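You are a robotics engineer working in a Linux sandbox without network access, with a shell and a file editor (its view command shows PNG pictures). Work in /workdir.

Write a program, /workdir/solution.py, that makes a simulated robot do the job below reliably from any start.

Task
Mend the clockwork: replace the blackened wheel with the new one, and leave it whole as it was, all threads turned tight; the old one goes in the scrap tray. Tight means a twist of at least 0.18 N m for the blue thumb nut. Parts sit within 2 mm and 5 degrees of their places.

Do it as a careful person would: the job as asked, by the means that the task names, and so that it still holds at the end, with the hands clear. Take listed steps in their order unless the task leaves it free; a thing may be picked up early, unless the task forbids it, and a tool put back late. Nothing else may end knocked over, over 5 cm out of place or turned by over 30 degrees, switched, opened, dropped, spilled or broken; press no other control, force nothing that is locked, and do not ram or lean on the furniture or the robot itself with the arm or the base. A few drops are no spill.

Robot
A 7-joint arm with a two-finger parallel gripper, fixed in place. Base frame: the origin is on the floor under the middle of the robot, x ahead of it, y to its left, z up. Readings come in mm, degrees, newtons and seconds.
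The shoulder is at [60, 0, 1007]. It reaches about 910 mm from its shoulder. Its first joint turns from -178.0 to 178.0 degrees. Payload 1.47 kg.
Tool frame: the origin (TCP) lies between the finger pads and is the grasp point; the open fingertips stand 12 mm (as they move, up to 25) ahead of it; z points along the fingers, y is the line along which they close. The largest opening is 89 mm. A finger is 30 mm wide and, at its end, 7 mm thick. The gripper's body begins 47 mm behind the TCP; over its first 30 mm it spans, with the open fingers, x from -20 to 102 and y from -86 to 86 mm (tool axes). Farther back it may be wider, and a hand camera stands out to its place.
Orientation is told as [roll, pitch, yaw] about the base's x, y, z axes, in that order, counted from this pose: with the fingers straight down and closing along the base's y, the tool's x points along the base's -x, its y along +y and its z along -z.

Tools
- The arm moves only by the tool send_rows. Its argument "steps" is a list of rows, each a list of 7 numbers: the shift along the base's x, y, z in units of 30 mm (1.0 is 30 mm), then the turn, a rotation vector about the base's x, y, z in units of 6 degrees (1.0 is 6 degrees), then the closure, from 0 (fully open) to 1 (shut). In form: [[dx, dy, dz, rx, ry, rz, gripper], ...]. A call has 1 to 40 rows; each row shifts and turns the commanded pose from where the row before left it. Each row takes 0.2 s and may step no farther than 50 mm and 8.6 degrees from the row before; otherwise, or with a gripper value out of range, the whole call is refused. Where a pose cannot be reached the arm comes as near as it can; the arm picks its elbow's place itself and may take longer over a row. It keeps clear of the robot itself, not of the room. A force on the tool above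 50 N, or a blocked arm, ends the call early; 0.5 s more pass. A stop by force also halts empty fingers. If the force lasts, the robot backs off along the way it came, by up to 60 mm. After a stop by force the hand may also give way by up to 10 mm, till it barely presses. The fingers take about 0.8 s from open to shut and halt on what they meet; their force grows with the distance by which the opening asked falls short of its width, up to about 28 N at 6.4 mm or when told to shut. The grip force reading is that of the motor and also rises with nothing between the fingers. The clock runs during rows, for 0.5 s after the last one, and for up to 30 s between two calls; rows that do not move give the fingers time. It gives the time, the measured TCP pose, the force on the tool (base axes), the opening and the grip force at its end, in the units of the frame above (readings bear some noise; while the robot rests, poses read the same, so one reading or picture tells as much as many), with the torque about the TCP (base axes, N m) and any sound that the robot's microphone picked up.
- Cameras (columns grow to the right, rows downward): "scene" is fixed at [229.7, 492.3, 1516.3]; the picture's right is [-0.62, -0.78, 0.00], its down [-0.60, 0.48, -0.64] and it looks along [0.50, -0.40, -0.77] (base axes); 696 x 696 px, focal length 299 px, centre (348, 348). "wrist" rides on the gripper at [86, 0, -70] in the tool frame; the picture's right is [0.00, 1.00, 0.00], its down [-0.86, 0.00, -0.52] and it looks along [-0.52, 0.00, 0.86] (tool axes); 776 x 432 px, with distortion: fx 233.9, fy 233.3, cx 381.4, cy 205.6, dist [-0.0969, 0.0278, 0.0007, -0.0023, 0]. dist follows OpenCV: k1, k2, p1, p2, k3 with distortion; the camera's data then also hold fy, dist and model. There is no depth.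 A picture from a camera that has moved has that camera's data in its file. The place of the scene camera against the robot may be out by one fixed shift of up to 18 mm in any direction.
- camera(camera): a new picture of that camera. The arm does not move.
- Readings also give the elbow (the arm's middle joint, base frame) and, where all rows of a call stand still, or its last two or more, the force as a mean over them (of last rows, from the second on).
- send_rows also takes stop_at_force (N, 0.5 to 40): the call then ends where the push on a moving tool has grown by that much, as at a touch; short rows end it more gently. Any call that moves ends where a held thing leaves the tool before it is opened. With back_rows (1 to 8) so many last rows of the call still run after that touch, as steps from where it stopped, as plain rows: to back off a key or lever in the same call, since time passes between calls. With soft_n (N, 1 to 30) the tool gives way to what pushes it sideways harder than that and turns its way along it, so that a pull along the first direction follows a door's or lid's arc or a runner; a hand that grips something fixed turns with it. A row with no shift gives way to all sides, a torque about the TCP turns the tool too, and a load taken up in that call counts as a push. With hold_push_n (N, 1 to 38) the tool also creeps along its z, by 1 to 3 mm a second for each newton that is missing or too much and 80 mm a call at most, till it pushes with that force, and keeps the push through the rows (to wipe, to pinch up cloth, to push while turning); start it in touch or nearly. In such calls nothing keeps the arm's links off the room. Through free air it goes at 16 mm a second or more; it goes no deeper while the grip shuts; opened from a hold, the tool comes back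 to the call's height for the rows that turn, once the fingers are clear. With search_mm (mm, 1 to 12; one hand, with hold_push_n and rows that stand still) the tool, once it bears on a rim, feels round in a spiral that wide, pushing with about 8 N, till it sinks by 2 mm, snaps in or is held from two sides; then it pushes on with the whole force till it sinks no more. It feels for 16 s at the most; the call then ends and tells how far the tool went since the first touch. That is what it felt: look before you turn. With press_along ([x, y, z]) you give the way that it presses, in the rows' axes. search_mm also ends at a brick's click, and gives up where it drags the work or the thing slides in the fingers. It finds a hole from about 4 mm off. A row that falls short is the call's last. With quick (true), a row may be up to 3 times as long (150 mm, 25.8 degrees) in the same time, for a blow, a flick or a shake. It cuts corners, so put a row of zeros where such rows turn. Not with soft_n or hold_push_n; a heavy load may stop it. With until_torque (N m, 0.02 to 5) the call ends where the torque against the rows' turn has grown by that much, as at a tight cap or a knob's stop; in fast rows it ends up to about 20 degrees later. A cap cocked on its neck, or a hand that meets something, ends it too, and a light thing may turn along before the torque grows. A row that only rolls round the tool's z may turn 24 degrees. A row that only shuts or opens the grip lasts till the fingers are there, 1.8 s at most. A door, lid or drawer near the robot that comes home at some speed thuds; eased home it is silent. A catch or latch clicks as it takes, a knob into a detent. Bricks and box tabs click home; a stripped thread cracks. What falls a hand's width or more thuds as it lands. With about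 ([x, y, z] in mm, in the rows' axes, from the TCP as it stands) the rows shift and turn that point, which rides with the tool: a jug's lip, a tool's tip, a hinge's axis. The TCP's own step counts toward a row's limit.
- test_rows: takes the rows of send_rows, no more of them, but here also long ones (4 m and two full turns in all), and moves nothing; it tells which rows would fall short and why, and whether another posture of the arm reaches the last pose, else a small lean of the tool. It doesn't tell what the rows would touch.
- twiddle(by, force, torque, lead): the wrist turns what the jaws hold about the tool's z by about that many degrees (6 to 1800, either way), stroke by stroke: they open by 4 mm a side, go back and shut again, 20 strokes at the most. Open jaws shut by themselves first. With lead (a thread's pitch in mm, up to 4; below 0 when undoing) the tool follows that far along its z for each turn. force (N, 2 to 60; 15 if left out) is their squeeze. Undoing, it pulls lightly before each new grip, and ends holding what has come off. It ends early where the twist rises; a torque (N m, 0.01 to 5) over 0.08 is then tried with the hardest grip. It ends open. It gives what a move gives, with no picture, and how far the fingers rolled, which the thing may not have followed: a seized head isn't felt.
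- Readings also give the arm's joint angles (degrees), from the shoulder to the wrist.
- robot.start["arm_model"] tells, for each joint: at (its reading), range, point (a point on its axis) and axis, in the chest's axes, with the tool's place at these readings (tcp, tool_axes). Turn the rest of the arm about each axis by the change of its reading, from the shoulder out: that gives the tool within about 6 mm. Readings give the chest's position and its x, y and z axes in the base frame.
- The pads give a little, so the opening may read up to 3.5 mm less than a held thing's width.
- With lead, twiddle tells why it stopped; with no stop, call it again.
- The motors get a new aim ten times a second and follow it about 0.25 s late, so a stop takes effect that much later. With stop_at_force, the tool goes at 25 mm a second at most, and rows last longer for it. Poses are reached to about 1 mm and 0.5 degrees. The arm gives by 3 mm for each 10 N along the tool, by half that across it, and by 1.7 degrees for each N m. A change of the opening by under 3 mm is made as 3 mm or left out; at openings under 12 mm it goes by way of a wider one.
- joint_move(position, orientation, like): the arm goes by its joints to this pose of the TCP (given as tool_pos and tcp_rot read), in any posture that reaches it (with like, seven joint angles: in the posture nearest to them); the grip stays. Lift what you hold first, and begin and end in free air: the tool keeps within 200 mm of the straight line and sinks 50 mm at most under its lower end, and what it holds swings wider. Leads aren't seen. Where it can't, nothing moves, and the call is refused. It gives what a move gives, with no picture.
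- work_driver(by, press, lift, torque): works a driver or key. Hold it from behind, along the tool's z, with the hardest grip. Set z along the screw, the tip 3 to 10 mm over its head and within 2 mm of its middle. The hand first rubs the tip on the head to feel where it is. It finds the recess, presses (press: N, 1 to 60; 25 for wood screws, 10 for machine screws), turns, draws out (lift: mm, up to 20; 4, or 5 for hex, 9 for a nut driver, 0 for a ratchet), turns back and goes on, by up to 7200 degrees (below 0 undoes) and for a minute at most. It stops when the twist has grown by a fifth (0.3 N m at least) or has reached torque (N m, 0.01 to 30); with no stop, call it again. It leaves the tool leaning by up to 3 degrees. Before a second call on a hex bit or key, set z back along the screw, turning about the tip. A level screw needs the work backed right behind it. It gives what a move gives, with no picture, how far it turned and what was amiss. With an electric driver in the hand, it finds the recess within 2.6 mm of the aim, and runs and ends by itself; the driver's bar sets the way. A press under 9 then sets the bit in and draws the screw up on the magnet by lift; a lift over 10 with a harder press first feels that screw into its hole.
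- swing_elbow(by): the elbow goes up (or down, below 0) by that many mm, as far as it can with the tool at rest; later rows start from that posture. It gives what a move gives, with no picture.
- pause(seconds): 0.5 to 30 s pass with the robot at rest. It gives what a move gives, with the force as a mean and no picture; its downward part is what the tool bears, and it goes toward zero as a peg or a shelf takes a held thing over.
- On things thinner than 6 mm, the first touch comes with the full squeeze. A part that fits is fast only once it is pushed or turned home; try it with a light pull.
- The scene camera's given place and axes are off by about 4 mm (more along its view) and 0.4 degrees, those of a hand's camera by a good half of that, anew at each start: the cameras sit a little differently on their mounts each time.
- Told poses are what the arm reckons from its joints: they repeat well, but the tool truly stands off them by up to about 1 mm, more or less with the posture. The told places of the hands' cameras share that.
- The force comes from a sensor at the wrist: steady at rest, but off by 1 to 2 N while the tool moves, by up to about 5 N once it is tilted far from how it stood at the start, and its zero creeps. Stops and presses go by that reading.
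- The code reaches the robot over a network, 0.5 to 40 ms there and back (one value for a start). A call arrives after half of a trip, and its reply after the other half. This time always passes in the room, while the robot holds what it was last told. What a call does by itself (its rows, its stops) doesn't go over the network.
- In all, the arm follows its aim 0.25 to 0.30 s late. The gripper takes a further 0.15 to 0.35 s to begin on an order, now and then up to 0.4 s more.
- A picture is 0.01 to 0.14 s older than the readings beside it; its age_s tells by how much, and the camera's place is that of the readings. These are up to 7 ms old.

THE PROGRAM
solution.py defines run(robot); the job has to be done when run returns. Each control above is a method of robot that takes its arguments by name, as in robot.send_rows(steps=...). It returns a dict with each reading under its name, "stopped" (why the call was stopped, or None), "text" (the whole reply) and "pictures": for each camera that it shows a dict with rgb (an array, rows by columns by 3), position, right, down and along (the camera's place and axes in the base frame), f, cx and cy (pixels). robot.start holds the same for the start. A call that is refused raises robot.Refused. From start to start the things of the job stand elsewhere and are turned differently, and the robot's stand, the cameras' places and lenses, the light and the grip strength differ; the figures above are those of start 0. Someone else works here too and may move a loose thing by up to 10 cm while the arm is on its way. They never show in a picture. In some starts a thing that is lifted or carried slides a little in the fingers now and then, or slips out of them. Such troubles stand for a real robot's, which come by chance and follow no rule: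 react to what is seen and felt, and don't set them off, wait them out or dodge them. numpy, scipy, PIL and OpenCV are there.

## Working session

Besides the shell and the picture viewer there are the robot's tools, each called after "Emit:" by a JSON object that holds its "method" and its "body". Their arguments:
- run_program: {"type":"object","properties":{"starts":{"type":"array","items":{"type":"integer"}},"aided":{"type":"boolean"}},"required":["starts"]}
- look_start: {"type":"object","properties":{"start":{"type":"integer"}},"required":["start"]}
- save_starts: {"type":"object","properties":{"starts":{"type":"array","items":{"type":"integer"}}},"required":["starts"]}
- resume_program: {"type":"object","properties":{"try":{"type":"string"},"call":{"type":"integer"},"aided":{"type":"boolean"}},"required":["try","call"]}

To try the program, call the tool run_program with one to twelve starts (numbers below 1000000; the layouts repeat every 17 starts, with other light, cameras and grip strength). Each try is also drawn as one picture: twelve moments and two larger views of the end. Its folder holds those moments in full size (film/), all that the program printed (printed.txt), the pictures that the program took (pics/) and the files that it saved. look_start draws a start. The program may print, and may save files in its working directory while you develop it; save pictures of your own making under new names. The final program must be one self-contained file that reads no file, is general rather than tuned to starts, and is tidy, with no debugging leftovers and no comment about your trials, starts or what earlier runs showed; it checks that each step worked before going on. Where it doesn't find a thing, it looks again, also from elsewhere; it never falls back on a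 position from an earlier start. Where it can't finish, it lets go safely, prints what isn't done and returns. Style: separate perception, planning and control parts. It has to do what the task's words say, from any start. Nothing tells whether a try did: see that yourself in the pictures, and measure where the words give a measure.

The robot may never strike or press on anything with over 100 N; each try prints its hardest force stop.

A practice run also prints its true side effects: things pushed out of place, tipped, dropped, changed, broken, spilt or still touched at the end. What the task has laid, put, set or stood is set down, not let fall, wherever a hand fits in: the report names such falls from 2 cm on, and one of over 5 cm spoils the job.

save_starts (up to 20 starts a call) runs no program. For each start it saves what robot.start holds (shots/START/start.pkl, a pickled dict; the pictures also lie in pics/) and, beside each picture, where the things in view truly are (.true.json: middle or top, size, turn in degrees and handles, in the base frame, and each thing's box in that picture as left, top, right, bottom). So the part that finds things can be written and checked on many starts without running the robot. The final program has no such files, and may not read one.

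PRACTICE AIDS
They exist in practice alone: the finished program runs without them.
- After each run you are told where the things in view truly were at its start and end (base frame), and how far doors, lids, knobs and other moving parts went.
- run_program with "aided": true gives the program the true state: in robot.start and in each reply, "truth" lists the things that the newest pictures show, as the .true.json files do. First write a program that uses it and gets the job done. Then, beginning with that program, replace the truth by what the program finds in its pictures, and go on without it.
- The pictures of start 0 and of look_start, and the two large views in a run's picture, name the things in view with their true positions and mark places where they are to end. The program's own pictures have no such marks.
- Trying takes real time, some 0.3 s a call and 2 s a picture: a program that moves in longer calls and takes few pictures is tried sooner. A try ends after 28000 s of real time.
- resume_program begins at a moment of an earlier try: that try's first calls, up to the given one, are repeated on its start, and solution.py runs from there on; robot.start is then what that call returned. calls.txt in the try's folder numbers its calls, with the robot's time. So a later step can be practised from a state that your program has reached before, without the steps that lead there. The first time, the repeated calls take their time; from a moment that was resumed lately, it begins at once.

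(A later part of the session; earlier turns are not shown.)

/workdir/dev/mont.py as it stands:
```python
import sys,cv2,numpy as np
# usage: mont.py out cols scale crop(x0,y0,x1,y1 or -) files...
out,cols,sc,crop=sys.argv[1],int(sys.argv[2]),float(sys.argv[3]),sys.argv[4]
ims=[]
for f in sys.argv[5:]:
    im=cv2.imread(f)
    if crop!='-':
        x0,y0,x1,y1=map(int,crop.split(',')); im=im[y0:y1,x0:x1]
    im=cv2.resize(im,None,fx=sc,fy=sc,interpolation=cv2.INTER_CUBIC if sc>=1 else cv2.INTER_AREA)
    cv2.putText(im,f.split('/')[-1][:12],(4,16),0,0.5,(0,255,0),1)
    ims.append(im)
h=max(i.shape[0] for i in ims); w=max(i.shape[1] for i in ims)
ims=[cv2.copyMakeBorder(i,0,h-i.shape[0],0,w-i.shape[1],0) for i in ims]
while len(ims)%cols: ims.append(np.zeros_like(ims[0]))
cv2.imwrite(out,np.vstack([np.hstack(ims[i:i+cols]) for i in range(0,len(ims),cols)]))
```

View /workdir/dev/a.png

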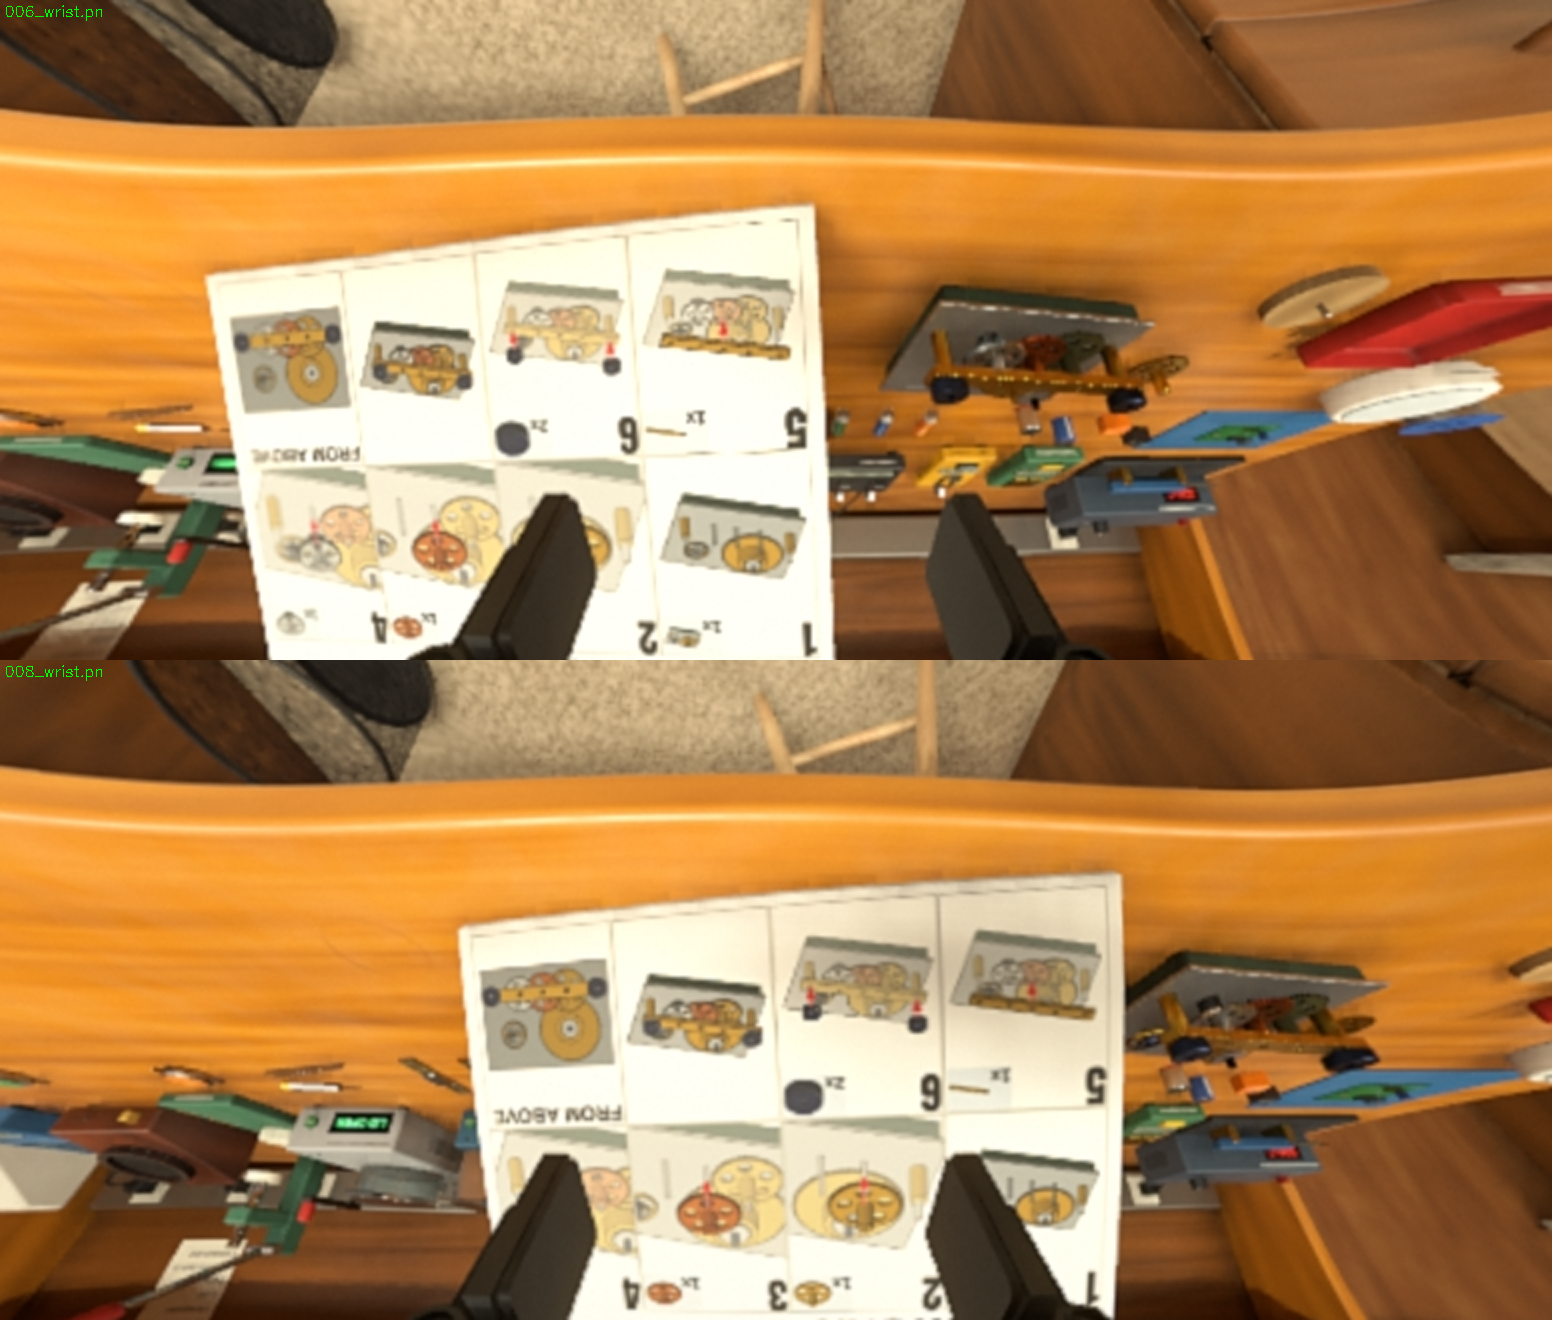

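View /workdir/dev/b.png

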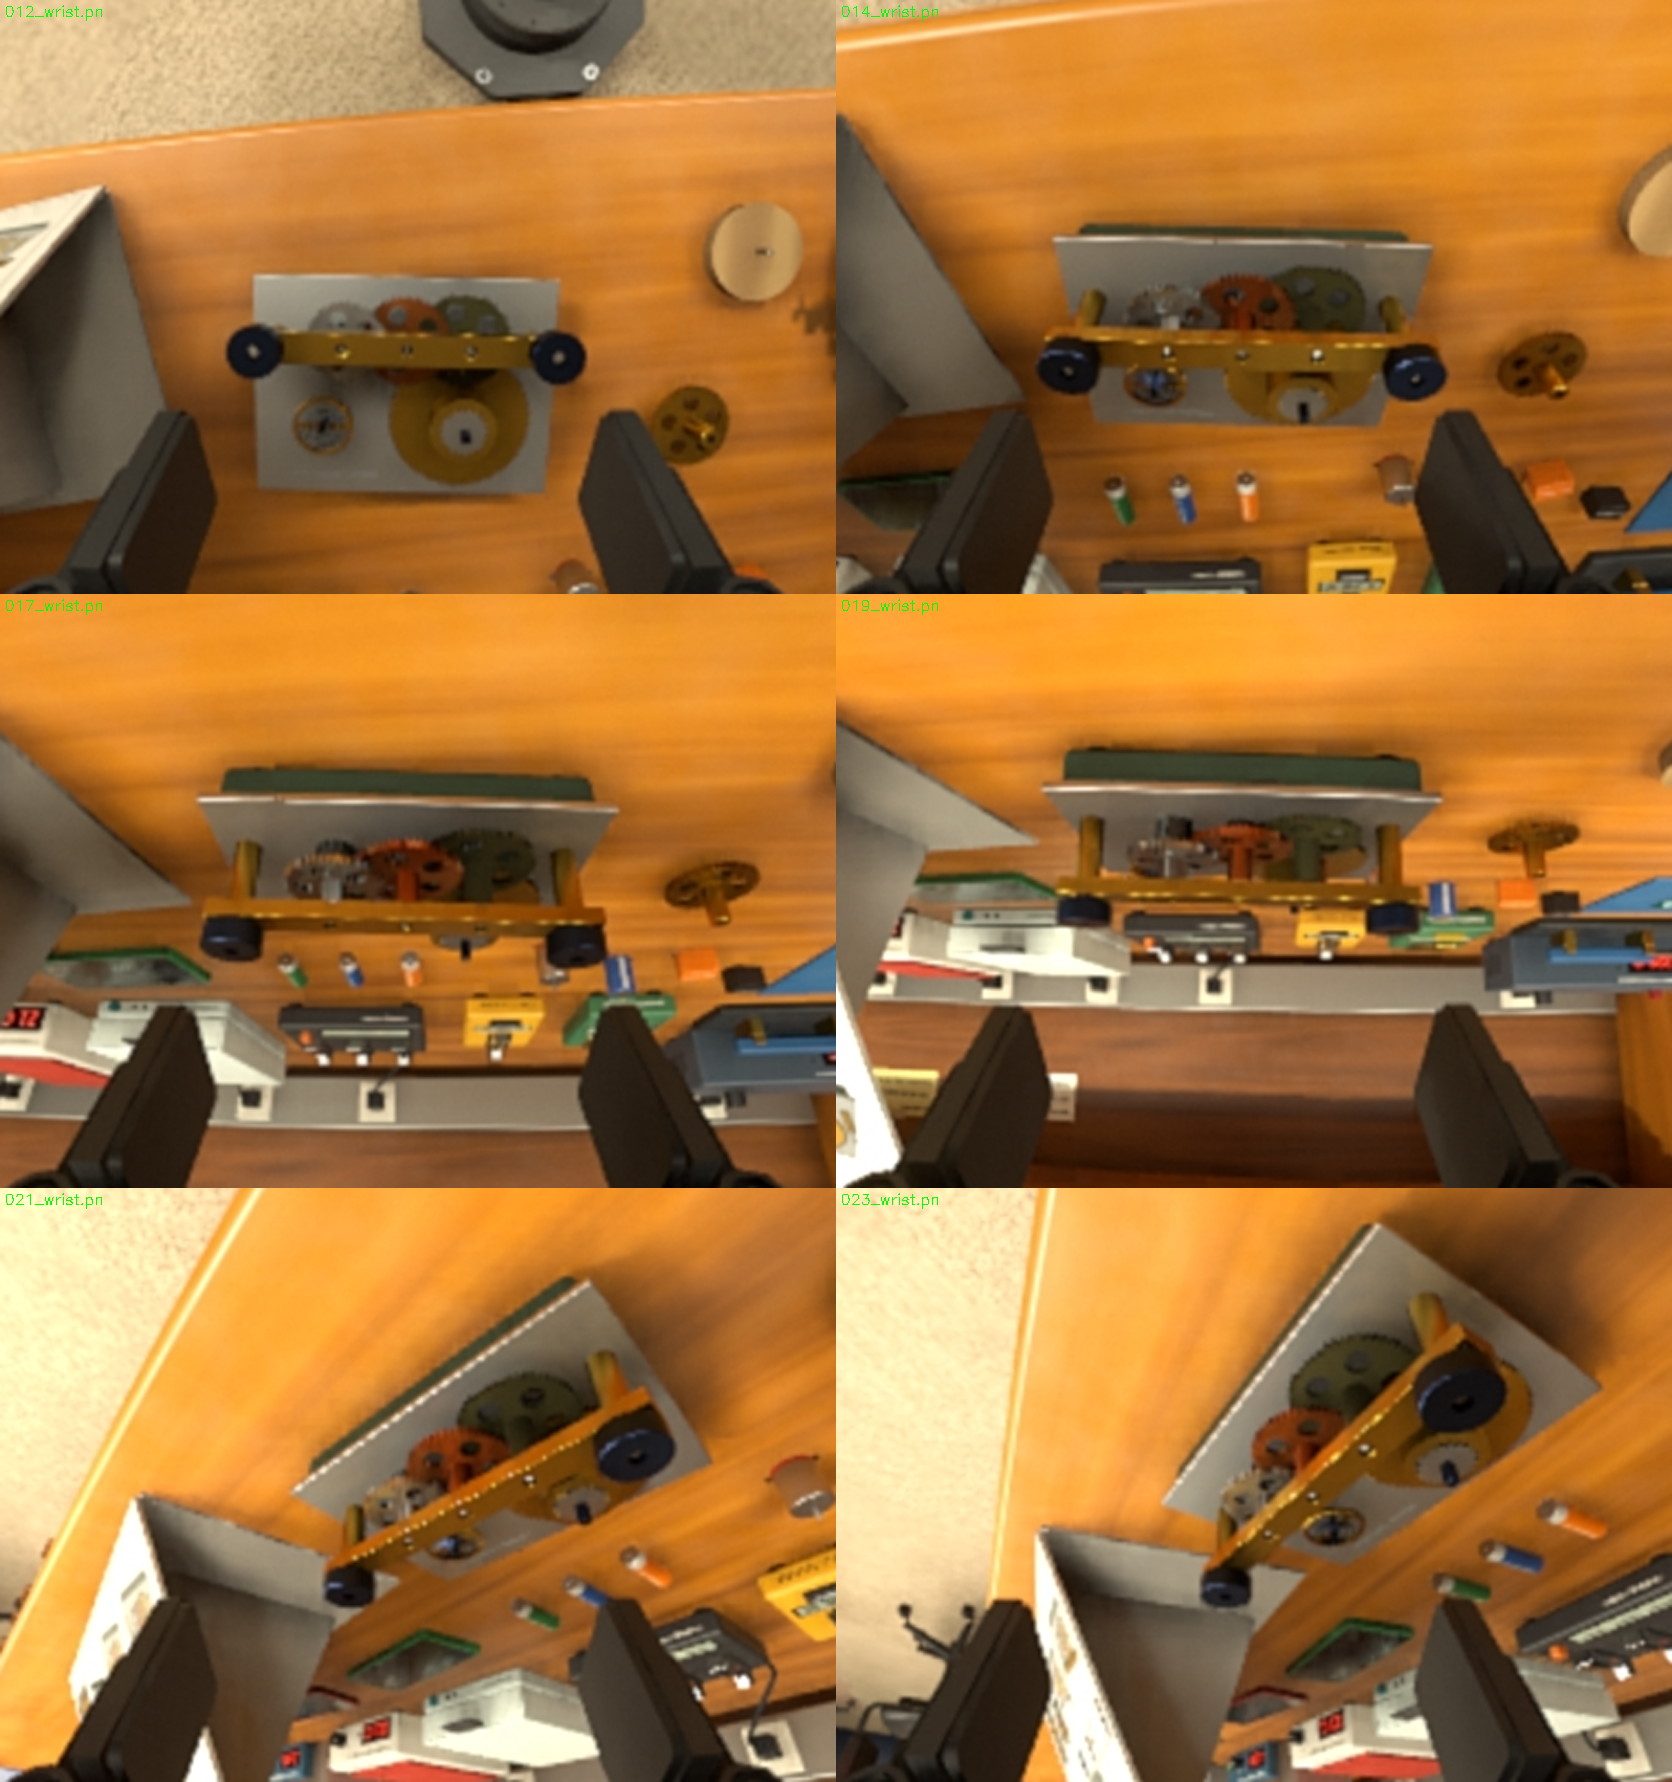

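```bash
cd /workdir
python3 -c "
import pickle,json,numpy as np
for i in range(17):
    s=pickle.load(open(f'shots/{i}/start.pkl','rb'))
    m=s['arm_model'];P=np.array(m['point'])
    t=json.load(open(f'shots/{i}/pics/000_scene.true.json'))['things']
    n=[np.array(x['centre']) for x in t if x['name']=='blue thumb nut']
    tr=[x['top'] for x in t if x['name']=='clock scrap'][0]
    u=np.array([1,-1])/2**.5; v=np.array([1,1])/2**.5
    pl=[x for x in t if x['name']=='clockwork plate'][0]; nw=[x for x in t if x['name']=='new wheel'][0]
    f=lambda p:(np.array([(np.array(p[:2])-tr[:2])@u,(np.array(p[:2])-tr[:2])@v]).round())
    print(i,P[0],np.linalg.norm(P[3]-P[1]).round(1),np.linalg.norm(P[4]-P[3]).round(1),[round(float(np.hypot(x[0]-60,x[1]))) for x in n],'bench frame plate',f(pl['centre']),pl['yaw']+45,'new',f(nw['centre']),'nuts',f(n[0]),f(n[1]),'robot',f([0,0]))
"; P=runs/002_start0/pics; python3 dev/mont.py dev/a.png 2 1 - $P/003_wrist.png $P/028_wrist.png $P/032_wrist.png $P/034_wrist.png
```

```text
0 [60.  0.  0.] 297.7 351.2 [557, 610] bench frame plate [337.  32.] -6.0 new [157.  78.] nuts [262.   9.] [406.  -6.] robot [  25. -555.]
1 [60.  0.  0.] 297.7 351.1 [559, 693] bench frame plate [378.  43.] 36.0 new [220. -46.] nuts [337. -23.] [454.  62.] robot [  25. -555.]
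2 [60.  0.  0.] 297.7 351.1 [628, 749] bench frame plate [339.   2.] 19.0 new [149. -69.] nuts [280. -49.] [416.  -4.] robot [-124. -605.]
3 [60.  0.  0.] 297.6 351.2 [465, 605] bench frame plate [383. -11.] 32.0 new [165.  95.] nuts [337. -74.] [460.   1.] robot [ -25. -455.]
4 [60.  0.  0.] 297.6 351.2 [475, 588] bench frame plate [343.  12.] 19.0 new [181.  21.] nuts [284. -40.] [421.   8.] robot [  25. -505.]
5 [60.  0.  0.] 297.7 351.2 [650, 723] bench frame plate [325.  67.] -6.0 new [245. -52.] nuts [251.  45.] [394.  30.] robot [-125. -555.]
6 [60.  0.  0.] 297.7 351.1 [597, 543] bench frame plate [348.  11.] -49.0 new [176.  26.] nuts [278.  46.] [371. -63.] robot [  25. -555.]
7 [60.  0.  0.] 297.7 351.1 [633, 642] bench frame plate [349.  32.] -31.0 new [185. -72.] nuts [271.  43.] [394. -32.] robot [ -75. -554.]
8 [60.  0.  0.] 297.6 351.1 [544, 641] bench frame plate [351.   1.] 7.0 new [199. -30.] nuts [284. -38.] [427. -20.] robot [ -25. -555.]
9 [60.  0.  0.] 297.7 351.1 [574, 718] bench frame plate [323.  49.] 43.0 new [141. -37.] nuts [291. -22.] [396.  76.] robot [-190. -435.]
10 [60.  0.  0.] 297.7 351.1 [548, 670] bench frame plate [317.   6.] 21.0 new [103.  42.] nuts [261. -49.] [395.   4.] robot [ -75. -554.]
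11 [60.  0.  0.] 297.7 351.1 [529, 667] bench frame plate [312.   2.] 24.0 new [117.  44.] nuts [257. -54.] [390.   4.] robot [-175. -455.]
12 [60.  0.  0.] 297.7 351.1 [613, 706] bench frame plate [309.  76.] 8.0 new [139.  86.] nuts [243.  36.] [385.  57.] robot [ -75. -554.]
13 [60.  0.  0.] 297.7 351.2 [601, 728] bench frame plate [401.  59.] 20.0 new [231. -16.] nuts [344.   6.] [479.  56.] robot [ -75. -505.]
14 [60.  0.  0.] 297.6 351.2 [678, 633] bench frame plate [378.  16.] -49.0 new [147.  62.] nuts [308.  50.] [402. -59.] robot [ -25. -605.]
15 [60.  0.  0.] 297.7 351.1 [565, 698] bench frame plate [313.  -6.] 27.0 new [131.  86.] nuts [262. -66.] [391.  -1.] robot [-125. -555.]
16 [60.  0.  0.] 297.7 351.1 [623, 751] bench frame plate [371.  42.] 31.0 new [117.  95.] nuts [325. -21.] [448.  53.] robot [ -25. -605.]
```

Emit:
{"method": "look_start", "body": {"start": 9}}

```text
time: 0.0
tool_pos: [429.8, 316.1, 1057.4]
tcp_rot: [-0.1, 0.1, 0.1]
force: [0.0, 0.1, 0.1]
ft_torque: [-0.01, 0.0, 0.0]
opening: 88.8
finger_force: 0.0
joint angles: [38.5, 1.4, 2.1, 100.4, -0.1, 78.3, -139.5]
elbow: [105.9, 39.0, 1299.2]
chest position: [-0.1, -0.0, 1007.0]
chest axes: [[1.0, 0.0, 0.0], [0.0, 1.0, 0.0], [0.0, 0.0, 1.0]]
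pictures: runs/003_start9/pics/000_scene.png, runs/003_start9/pics/000_wrist.png
```

```bash
cd /workdir && cat > dev/lib0.py <<'EOF'
import numpy as np, pickle, json
from scipy.spatial.transform import Rotation as Rot
R0=np.diag([-1.,1.,-1.])
def rot_of(rpy): return Rot.from_euler('xyz',rpy,degrees=True).as_matrix()@R0
def rpy_of(R): return Rot.from_matrix(R@R0.T).as_euler('xyz',degrees=True)
def down(yaw): return rot_of([0,0,yaw])
def short(r):
    t=r['text']; keep=[l for l in t.split('\n') if not l.startswith(('chest','elbow','joints allow','truth'))]
    return ' | '.join(keep)
class Arm:
    def __init__(s,robot):
        s.r=robot; s.last=robot.start; s.g=max(0.0,1-s.last['opening']/88.7) if s.last['finger_force']<5 else 1.0; s.out=[]
        s.sync()
    def sync(s):
        s.p=np.array(s.last['tool_pos'],float); s.R=rot_of(s.last['tcp_rot'])
    def call(s,name,**kw):
        s.last=getattr(s.r,name)(**kw); s.sync(); print(name,{k:v for k,v in kw.items() if k!='steps'},'=>',short(s.last)); return s.last
    def go(s,p,R=None,g=None,step=45,astep=8,rest=0,**kw):
        p=np.array(p,float); R=s.R if R is None else R
        if g is not None: s.g=g
        d=p-s.p; rv=Rot.from_matrix(R@s.R.T).as_rotvec(degrees=True)
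        n=int(max(1,np.ceil(np.linalg.norm(d)/step),np.ceil(np.linalg.norm(rv)/astep)))
        rows=[[*(d/n/30),*(rv/n/6),s.g] for _ in range(n)]+[[0]*6+[s.g]]*rest
        rows=[[float(x) for x in r] for r in rows]
        print('go',p.round(1),rpy_of(R).round(1),end=' ')
        for i in range(0,len(rows),40):
            s.call('send_rows',steps=rows[i:i+40],**kw)
        return s.last
    def grip(s,mm):
        s.g=float(np.clip(1-mm/88.7,0,1)); print('grip',mm,end=' ')
        return s.call('send_rows',steps=[[0.]*6+[s.g]])
    def snap(s,tag=''):
        r=s.r.camera(camera='wrist'); r=dict(r); r['tag']=tag; r['pose']=s.last['tool_pos'],s.last['tcp_rot'],s.last['opening']; s.out.append(r)
        pickle.dump(s.out,open('views.pkl','wb')); print('snap',len(s.out)-1,tag,[k for k in r.keys()] if len(s.out)==1 else '')
        return r
    def truth(s,r=None):
        for t in (r or s.last).get('truth',[]): print('   T',t['name'],t.get('centre'),t.get('yaw'),t.get('tilt'),t.get('foot_top_z'))
CAM=np.array([86.,0,-70]); ALONG=np.array([-0.517,0,0.856])
EOF
cat dev/lib0.py > solution.py; cat >> solution.py <<'EOF'
def run(robot):
    a=Arm(robot)
    a.go([450,100,1050],down(60))
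    a.go([500,230,950],down(135))
    a.go([500,230,830])
    for mm in (88.7,60,40,26,16,10,0):
        a.grip(mm)
        a.go([500,230,812],down(135),rest=1)
        a.go([500,230,785],step=1,stop_at_force=3)
        a.call('pause',seconds=0.5)
        a.go([500,230,820]); a.snap(f'open{mm}')
    a.grip(45)
    a.go([500,230,900])
    a.go([567,231,900],down(135),rest=1); a.snap('above nut')
    a.go([567,231,871],down(135),rest=1); a.snap('at nut')
    a.call('twiddle',by=-1800,force=30,lead=-1.0)
    a.truth(a.snap('after'))
EOF
```

```text
(no output)
```

Emit:
{"method": "run_program", "body": {"starts": [0], "aided": true}}

```text
start 0: the program ran to its end; ended at 128 s after 53 calls; force stops 0; side effects: none; picture: runs/004_start0/film.png
truly, at the start (base frame, mm): clockwork plate middle [636.0, 194.0, 817.0], turned -51.0 degrees; new wheel middle [541.0, 354.0, 795.0], turned 154.0 degrees; copper third wheel middle [612.0, 175.0, 821.0], turned -51.0 degrees; silver escape wheel middle [633.0, 150.0, 821.0], turned -51.0 degrees; brass bridge middle [612.0, 175.0, 841.0], turned -51.0 degrees; blue thumb nut middle [567.0, 231.0, 851.0], turned -51.0 degrees; blue thumb nut middle [658.0, 119.0, 851.0], turned -51.0 degrees; blackened wheel middle [592.0, 200.0, 821.0], turned -51.0 degrees; clock scrap top [375.0, 410.0, 784.0], turned -45.0 degrees
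truly, at the end (base frame, mm): clockwork plate middle [636.0, 194.0, 817.0], turned -51.0 degrees; new wheel middle [541.0, 354.0, 795.0], turned 154.0 degrees; copper third wheel middle [612.0, 175.0, 821.0], turned -51.0 degrees; silver escape wheel middle [633.0, 150.0, 821.0], turned -51.0 degrees; brass bridge middle [612.0, 175.0, 841.0], turned -51.0 degrees; blue thumb nut middle [567.0, 231.0, 854.0], turned -147.0 degrees; blue thumb nut middle [658.0, 119.0, 851.0], turned -51.0 degrees; blackened wheel middle [592.0, 200.0, 821.0], turned -51.0 degrees; clock scrap top [375.0, 410.0, 784.0], turned -45.0 degrees; wheel stand middle [435.0, 308.0, 791.0], turned -135.0 degrees; small motor middle [668.0, 371.0, 798.0], turned -45.0 degrees; double-a battery middle [763.0, 311.0, 787.0], turned -45.0 degrees; capacitor middle [647.0, 435.0, 795.0], turned -45.0 degrees; double-a battery middle [799.0, 276.0, 787.0], turned -45.0 degrees; relay middle [597.0, 470.0, 790.0], turned -30.0 degrees; scrap tray middle [375.0, 410.0, 791.0], turned -45.0 degrees
.1, 230.0, 820.0] | tcp_rot: [-0.1, 0.1, 134.9] | force: [0.2, 0.1, 0.0] | mean force: [0.11, 0.0, -0.09] | ft_torque: [-0.01, 0.04, 0.0] | opening: 45.2 | finger_force: 0.1 | joint angles: [0.1, 19.2, 28.5, 121.4, -13.6, 42.3, 82.5]
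go [500. 230. 900.] [-1.000e-01  1.000e-01  1.349e+02] send_rows {} => time: 56.7 | tool_pos: [499.2, 230.3, 900.2] | tcp_rot: [-0.2, 0.2, 134.8] | force: [0.3, -0.1, 0.3] | ft_torque: [0.03, 0.05, 0.01] | opening: 45.2 | finger_force: 0.1 | joint angles: [-1.6, 10.4, 30.6, 117.4, -6.7, 53.6, 77.7]
go [567. 231. 900.] [  0.   0. 135.] send_rows {} => time: 57.9 | tool_pos: [567.0, 230.7, 899.0] | tcp_rot: [0.1, 0.0, 134.9] | force: [0.2, -0.1, 0.3] | ft_torque: [0.03, 0.03, 0.0] | opening: 45.2 | finger_force: 0.0 | joint angles: [0.4, 22.5, 27.6, 101.9, -12.0, 58.6, 77.5]
snap 7 above nut 
go [567. 231. 871.] [  0.   0. 135.] send_rows {} => time: 58.9 | tool_pos: [568.0, 230.9, 871.6] | tcp_rot: [0.0, 0.0, 135.0] | force: [0.0, -0.2, 0.3] | ft_torque: [0.04, 0.01, 0.0] | opening: 45.2 | finger_force: 0.0 | joint angles: [1.0, 24.6, 26.7, 103.6, -13.2, 54.9, 78.3]
snap 8 at nut 
twiddle {'by': -1800, 'force': 30, 'lead': -1.0} => time: 127.8 | tool_pos: [566.3, 231.2, 875.2] | tcp_rot: [-0.6, -0.4, 34.7] | force: [0.1, 0.2, -0.2] | mean force: [0.08, 0.16, -0.11] | ft_torque: [-0.02, 0.03, 0.0] | opening: 38.0 | finger_force: 0.0 | joint angles: [-18.7, 31.4, 51.1, 103.4, -29.0, 58.6, -170.9] | fingers rolled: -980.0 | strokes: 6
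snap 9 after 
   T clockwork plate [636.0, 194.0, 817.0] -51.0 0 [780.0, 855.0]
   T new wheel [541.0, 354.0, 795.0] 154.0 0 [780.0, 810.0]
   T copper third wheel [612.0, 175.0, 821.0] -51.0 0 [806.0, 836.0]
   T silver escape wheel [633.0, 150.0, 821.0] -51.0 0 [806.0, 836.0]
   T brass bridge [612.0, 175.0, 841.0] -51.0 0 [837.0, 845.0]
   T blue thumb nut [567.0, 231.0, 854.0] -147.0 0 [848.0, 861.0]
   T blue thumb nut [658.0, 119.0, 851.0] -51.0 0 [845.0, 858.0]
   T blackened wheel [592.0, 200.0, 821.0] -51.0 0 [806.0, 836.0]
   T clock scrap None -45.0 None None
   T wheel stand [435.0, 308.0, 791.0] -135.0 0 [780.0, 802.0]
   T small motor [668.0, 371.0, 798.0] -45.0 0 [780.0, 817.0]
   T double-a battery [763.0, 311.0, 787.0] -45.0 90 [780.0, 793.0]
   T capacitor [647.0, 435.0, 795.0] -45.0 0 [780.0, 810.0]
   T double-a battery [799.0, 276.0, 787.0] -45.0 90 [780.0, 793.0]
   T relay [597.0, 470.0, 790.0] -30.0 0 [780.0, 800.0]
   T scrap tray [375.0, 410.0, 791.0] -45.0 0 [780.0, 802.0]
```

```bash
cd /workdir && grep -E "stop_at|pause|^grip" runs/004_start0/printed.txt | sed -E 's/\| joint angles[^|]*//; s/\| ft_torque[^|]*//; s/\| tcp_rot[^|]*//' | cut -c1-330; grep snap runs/004_start0/printed.txt | head -1; ls runs/004_start0/pics | grep png | tr '\n' ' '
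```

```text
grip 88.7 send_rows {} => time: 6.8 | tool_pos: [499.5, 229.8, 830.7] | force: [-0.3, -0.2, -0.1] | mean force: [-0.23, -0.24, -0.04] | opening: 88.7 | finger_force: 0.0 
go [500. 230. 785.] [-1.00e-01  0.00e+00  1.35e+02] send_rows {'stop_at_force': 3} => time: 12.8 | tool_pos: [500.8, 229.5, 792.1] | force: [-0.1, -0.2, 0.4] | opening: 88.7 | finger_force: 0.1 | stopped in row 23: the force on the tool changed by as much as was asked; the commanded pose now lies on the row's line, as far along 
pause {'seconds': 0.5} => time: 13.8 | tool_pos: [500.8, 229.5, 792.1] | force: [-0.3, -0.1, 0.2] | mean force: [-0.11, -0.14, 0.23] | opening: 88.7 | finger_force: 0.0 
grip 60 send_rows {} => time: 15.8 | tool_pos: [499.2, 229.7, 820.3] | force: [0.0, 0.1, 0.1] | mean force: [-0.04, 0.13, 0.07] | opening: 60.0 | finger_force: 0.1 
go [500. 230. 785.] [-1.00e-01  1.00e-01  1.35e+02] send_rows {'stop_at_force': 3} => time: 20.2 | tool_pos: [500.8, 230.3, 801.0] | force: [-0.1, -0.2, 0.7] | opening: 60.0 | finger_force: 0.2 | stopped in row 14: the force on the tool changed by as much as was asked; the commanded pose now lies on the row's line, as far along 
pause {'seconds': 0.5} => time: 21.2 | tool_pos: [500.9, 230.4, 801.0] | force: [0.0, -0.1, 0.1] | mean force: [-0.06, -0.12, 0.31] | opening: 60.0 | finger_force: 0.2 
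grip 40 send_rows {} => time: 23.2 | tool_pos: [499.0, 229.7, 820.0] | force: [0.0, 0.0, 0.5] | mean force: [0.11, 0.03, 0.27] | opening: 40.1 | finger_force: 0.2 
go [500. 230. 785.] [1.000e-01 1.000e-01 1.349e+02] send_rows {'stop_at_force': 3} => time: 26.7 | tool_pos: [501.1, 230.4, 804.1] | force: [-0.1, 0.2, 0.9] | opening: 40.1 | finger_force: 0.0 | stopped in row 10: the force on the tool changed by as much as was asked; the commanded pose now lies on the row's line, as far along a
pause {'seconds': 0.5} => time: 27.8 | tool_pos: [501.1, 230.4, 804.1] | force: [-0.1, 0.2, 0.6] | mean force: [-0.04, 0.18, 0.59] | opening: 40.1 | finger_force: 0.0 
grip 26 send_rows {} => time: 29.7 | tool_pos: [498.9, 229.7, 819.8] | force: [0.1, 0.0, 0.0] | mean force: [0.05, -0.04, -0.02] | opening: 26.0 | finger_force: 0.1 
go [500. 230. 785.] [0.000e+00 1.000e-01 1.349e+02] send_rows {'stop_at_force': 3} => time: 33.1 | tool_pos: [500.6, 230.5, 804.9] | force: [-0.2, -0.1, 0.8] | opening: 26.0 | finger_force: 0.0 | stopped in row 9: the force on the tool changed by as much as was asked; the commanded pose now lies on the row's line, as far along a
pause {'seconds': 0.5} => time: 34.1 | tool_pos: [500.7, 230.6, 804.9] | force: [-0.1, -0.2, 0.3] | mean force: [-0.11, -0.07, 0.44] | opening: 26.0 | finger_force: 0.0 
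grip 16 send_rows {} => time: 36.1 | tool_pos: [499.9, 229.2, 819.8] | force: [-0.3, -0.1, -0.3] | mean force: [-0.33, -0.17, -0.3] | opening: 16.0 | finger_force: 0.1 
go [500. 230. 785.] [0.000e+00 1.000e-01 1.349e+02] send_rows {'stop_at_force': 3} => time: 39.5 | tool_pos: [499.9, 230.9, 805.1] | force: [0.1, -0.2, 1.0] | opening: 16.0 | finger_force: 0.0 | stopped in row 9: the force on the tool changed by as much as was asked; the commanded pose now lies on the row's line, as far along as
pause {'seconds': 0.5} => time: 40.5 | tool_pos: [500.0, 230.9, 805.1] | force: [0.1, -0.1, 0.7] | mean force: [0.12, -0.14, 0.82] | opening: 16.0 | finger_force: 0.0 
grip 10 send_rows {} => time: 42.4 | tool_pos: [499.6, 229.1, 819.8] | force: [0.0, 0.0, 0.3] | mean force: [-0.06, 0.01, 0.16] | opening: 10.1 | finger_force: 0.1 
go [500. 230. 785.] [0.000e+00 1.000e-01 1.349e+02] send_rows {'stop_at_force': 3} => time: 45.8 | tool_pos: [500.8, 230.6, 805.1] | force: [-0.1, 0.1, 1.0] | opening: 10.1 | finger_force: 0.1 | stopped in row 10: the force on the tool changed by as much as was asked; the commanded pose now lies on the row's line, as far along a
pause {'seconds': 0.5} => time: 46.8 | tool_pos: [500.8, 230.5, 805.2] | force: [-0.1, 0.2, 0.6] | mean force: [-0.04, 0.14, 0.63] | opening: 10.1 | finger_force: 0.1 
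grip 0 send_rows {} => time: 49.1 | tool_pos: [499.5, 230.5, 820.2] | force: [-0.3, -0.1, -0.1] | mean force: [-0.15, -0.06, -0.08] | opening: 0.0 | finger_force: 22.9 
go [500. 230. 785.] [0.000e+00 1.000e-01 1.349e+02] send_rows {'stop_at_force': 3} => time: 52.5 | tool_pos: [500.2, 229.5, 804.4] | force: [-0.1, 0.1, 0.8] | opening: 0.0 | finger_force: 22.6 | stopped in row 9: the force on the tool changed by as much as was asked; the commanded pose now lies on the row's line, as far along as
pause {'seconds': 0.5} => time: 53.5 | tool_pos: [500.2, 229.5, 804.4] | force: [-0.2, 0.0, 0.5] | mean force: [-0.2, 0.01, 0.55] | opening: 0.0 | finger_force: 23.3 
grip 45 send_rows {} => time: 55.7 | tool_pos: [500.1, 230.0, 820.0] | force: [0.2, 0.1, 0.0] | mean force: [0.11, 0.0, -0.09] | opening: 45.2 | finger_force: 0.1 
snap 0 open88.7 ['stopped', 'text', 'taken', 'truth', 'pictures', 'tag', 'pose']
000_scene.png 000_wrist.png 011_wrist.png 018_wrist.png 025_wrist.png 032_wrist.png 039_wrist.png 046_wrist.png 053_wrist.png 058_wrist.png 060_wrist.png 063_wrist.png 
```

```bash
cd /workdir
tail -3 runs/004_start0/calls.txt; cat dev/lib0.py > solution.py; cat >> solution.py <<'EOF'
def run(robot):
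    a=Arm(robot)
    for i in range(5):
        r=a.call('twiddle',by=-1800,force=15,lead=-1.0)
        t=a.snap('after')
        print([ (x['centre'],x['yaw'],x['tilt']) for x in t['truth'] if 'nut' in x['name']])
        if r['opening']<28: break
EOF
```

```text
51 59.0 s camera
52 127.8 s twiddle
53 127.8 s camera
```

Emit:
{"method": "resume_program", "body": {"try": "004_start0", "call": 52, "aided": true}}

```text
start 0: the program ran to its end; ended at 235 s after 4 calls; force stops 0; side effects: clock nut1 is still touched; picture: runs/005_start0/film.png
truly, at the start (base frame, mm): clockwork plate middle [636.0, 194.0, 817.0], turned -51.0 degrees; new wheel middle [541.0, 354.0, 795.0], turned 154.0 degrees; copper third wheel middle [612.0, 175.0, 821.0], turned -51.0 degrees; silver escape wheel middle [633.0, 150.0, 821.0], turned -51.0 degrees; brass bridge middle [612.0, 175.0, 841.0], turned -51.0 degrees; blue thumb nut middle [567.0, 231.0, 851.0], turned -51.0 degrees; blue thumb nut middle [658.0, 119.0, 851.0], turned -51.0 degrees; blackened wheel middle [592.0, 200.0, 821.0], turned -51.0 degrees; clock scrap top [375.0, 410.0, 784.0], turned -45.0 degrees
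truly, at the end (base frame, mm): clockwork plate middle [636.0, 194.0, 817.0], turned -51.0 degrees; new wheel middle [541.0, 354.0, 795.0], turned 154.0 degrees; copper third wheel middle [612.0, 175.0, 821.0], turned -51.0 degrees; silver escape wheel middle [633.0, 150.0, 821.0], turned -51.0 degrees; brass bridge middle [612.0, 175.0, 841.0], turned -51.0 degrees; blue thumb nut middle [566.0, 231.0, 862.0], turned 34.0 degrees; blue thumb nut middle [658.0, 119.0, 851.0], turned -51.0 degrees; blackened wheel middle [592.0, 200.0, 821.0], turned -51.0 degrees; clock scrap top [375.0, 410.0, 784.0], turned -45.0 degrees; wheel stand middle [435.0, 308.0, 791.0], turned -135.0 degrees; small motor middle [668.0, 371.0, 798.0], turned -45.0 degrees; double-a battery middle [763.0, 311.0, 787.0], turned -45.0 degrees; capacitor middle [647.0, 435.0, 795.0], turned -45.0 degrees; double-a battery middle [799.0, 276.0, 787.0], turned -45.0 degrees; relay middle [597.0, 470.0, 790.0], turned -30.0 degrees; scrap tray middle [375.0, 410.0, 791.0], turned -45.0 degrees
twiddle {'by': -1800, 'force': 15, 'lead': -1.0} => time: 202.9 | tool_pos: [566.5, 230.9, 878.3] | tcp_rot: [0.4, -0.7, 34.6] | force: [-0.2, -0.2, 0.1] | mean force: [-0.2, -0.16, 0.15] | ft_torque: [0.03, -0.02, 0.0] | opening: 38.0 | finger_force: 0.0 | joint angles: [-13.7, 28.0, 43.9, 103.7, -22.3, 56.8, -175.4] | fingers rolled: -900.0 | strokes: 6
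snap 0 after ['stopped', 'text', 'taken', 'truth', 'pictures', 'tag', 'pose']
[([567.0, 231.0, 857.0], 34.0, 0), ([658.0, 119.0, 851.0], -51.0, 0)]
twiddle {'by': -1800, 'force': 15, 'lead': -1.0} => time: 234.8 | tool_pos: [566.3, 231.5, 883.9] | tcp_rot: [0.5, -0.7, 34.3] | force: [-0.1, -0.2, -0.3] | ft_torque: [0.03, -0.01, 0.0] | opening: 24.9 | finger_force: 27.7 | joint angles: [-14.3, 27.7, 44.8, 103.4, -22.1, 57.5, -175.2] | fingers rolled: -360.0 | strokes: 3 | stopped: it has come off its thread and is still held
snap 1 after 
[([566.0, 231.0, 862.0], 34.0, 1), ([658.0, 119.0, 851.0], -51.0, 0)]
```

```bash
cd /workdir
ls runs/005_start0/pics | grep png | tr '\n' ' '; cat runs/005_start0/calls.txt | tail -5; python3 dev/mont.py dev/a.png 2 2.4 220,70,560,380 runs/004_start0/pics/058_wrist.png runs/004_start0/pics/060_wrist.png runs/004_start0/pics/053_wrist.png $(ls runs/005_start0/pics/*wrist.png | tail -1)
```

```text
066_wrist.png 069_wrist.png 52 127.8 s twiddle
53 202.9 s twiddle
54 202.9 s camera
55 234.8 s twiddle
56 234.8 s camera
```

View /workdir/dev/a.png

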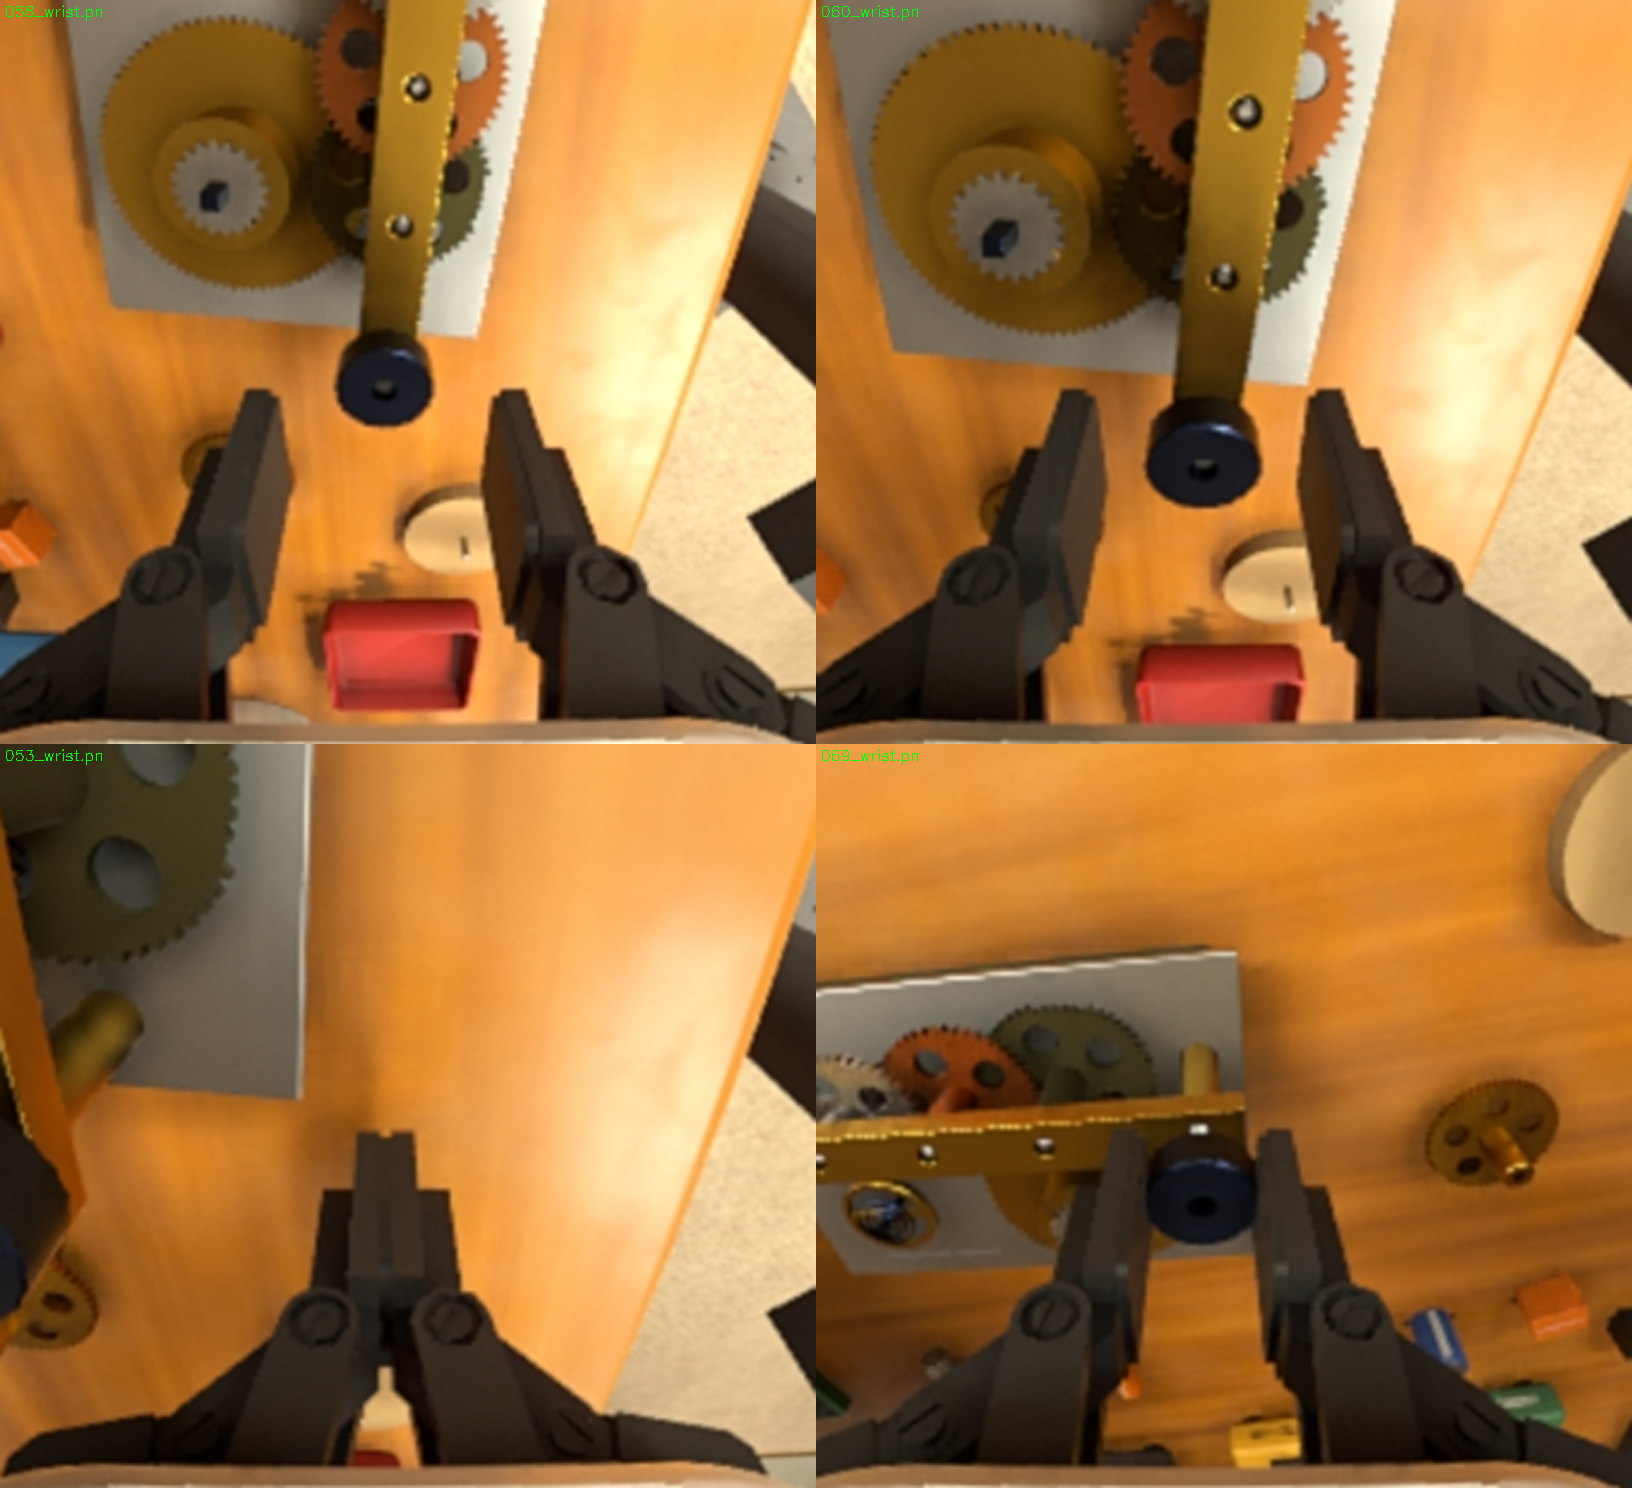

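```bash
cd /workdir && cat > dev/geo.py <<'EOF'
import numpy as np,cv2,json,pickle
def load(png):
    c=json.load(open(png[:-4]+'.json')); c['rgb']=cv2.imread(png)[:,:,::-1].copy()
    for k in ('position','right','down','along'): c[k]=np.array(c[k],float)
    return c
def project(c,P):
    P=np.asarray(P,float); d=P-c['position']
    z=d@c['along']; x=d@c['right']/z; y=d@c['down']/z
    ok=z>1
    if 'dist' in c:
        k1,k2,p1,p2,k3=c['dist']; r2=x*x+y*y; s=1+k1*r2+k2*r2*r2+k3*r2**3
        x,y=x*s+2*p1*x*y+p2*(r2+2*x*x), y*s+p1*(r2+2*y*y)+2*p2*x*y
    u=c['f']*x+c['cx']; v=c.get('fy',c['f'])*y+c['cy']
    return np.stack([np.where(ok,u,-1e4),np.where(ok,v,-1e4)],-1)
def ortho(c,o,ex,ey,xr,yr,z,res):
    xs=np.arange(xr[0],xr[1],res); ys=np.arange(yr[1],yr[0],-res)
    X,Y=np.meshgrid(xs,ys)
    P=np.dstack([o[0]+X*ex[0]+Y*ey[0],o[1]+X*ex[1]+Y*ey[1],np.full(X.shape,z)])
    uv=project(c,P).astype(np.float32)
    return cv2.remap(c['rgb'],uv[...,0],uv[...,1],cv2.INTER_CUBIC)
EOF
cat > dev/t1.py <<'EOF'
import sys; sys.path.insert(0,'dev')
from geo import *
u=np.array([1,-1])/2**.5; v=np.array([1,1])/2**.5
ims=[]
for i in range(17):
    c=load(f'shots/{i}/pics/000_scene.png')
    t=json.load(open(f'shots/{i}/pics/000_scene.true.json'))['things']
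    tr=[x['top'] for x in t if x['name']=='clock scrap'][0]
    if i==9: tr=[445,198]
    im=ortho(c,tr,u,v,(-150,750),(-200,300),780,1.6)[:,:,::-1].copy()
    for x in range(-100,750,100):
        for y in range(-100,300,100): cv2.circle(im,(int((x+150)/1.6),int((300-y)/1.6)),2,(0,255,0),-1)
    cv2.putText(im,str(i),(5,20),0,0.7,(0,255,0),2); ims.append(im)
ims.append(ims[0]*0)
cv2.imwrite('dev/a.png',np.vstack([np.hstack(ims[k:k+3]) for k in range(0,18,3)]))
EOF
python3 dev/t1.py
```

```text
(no output)
```

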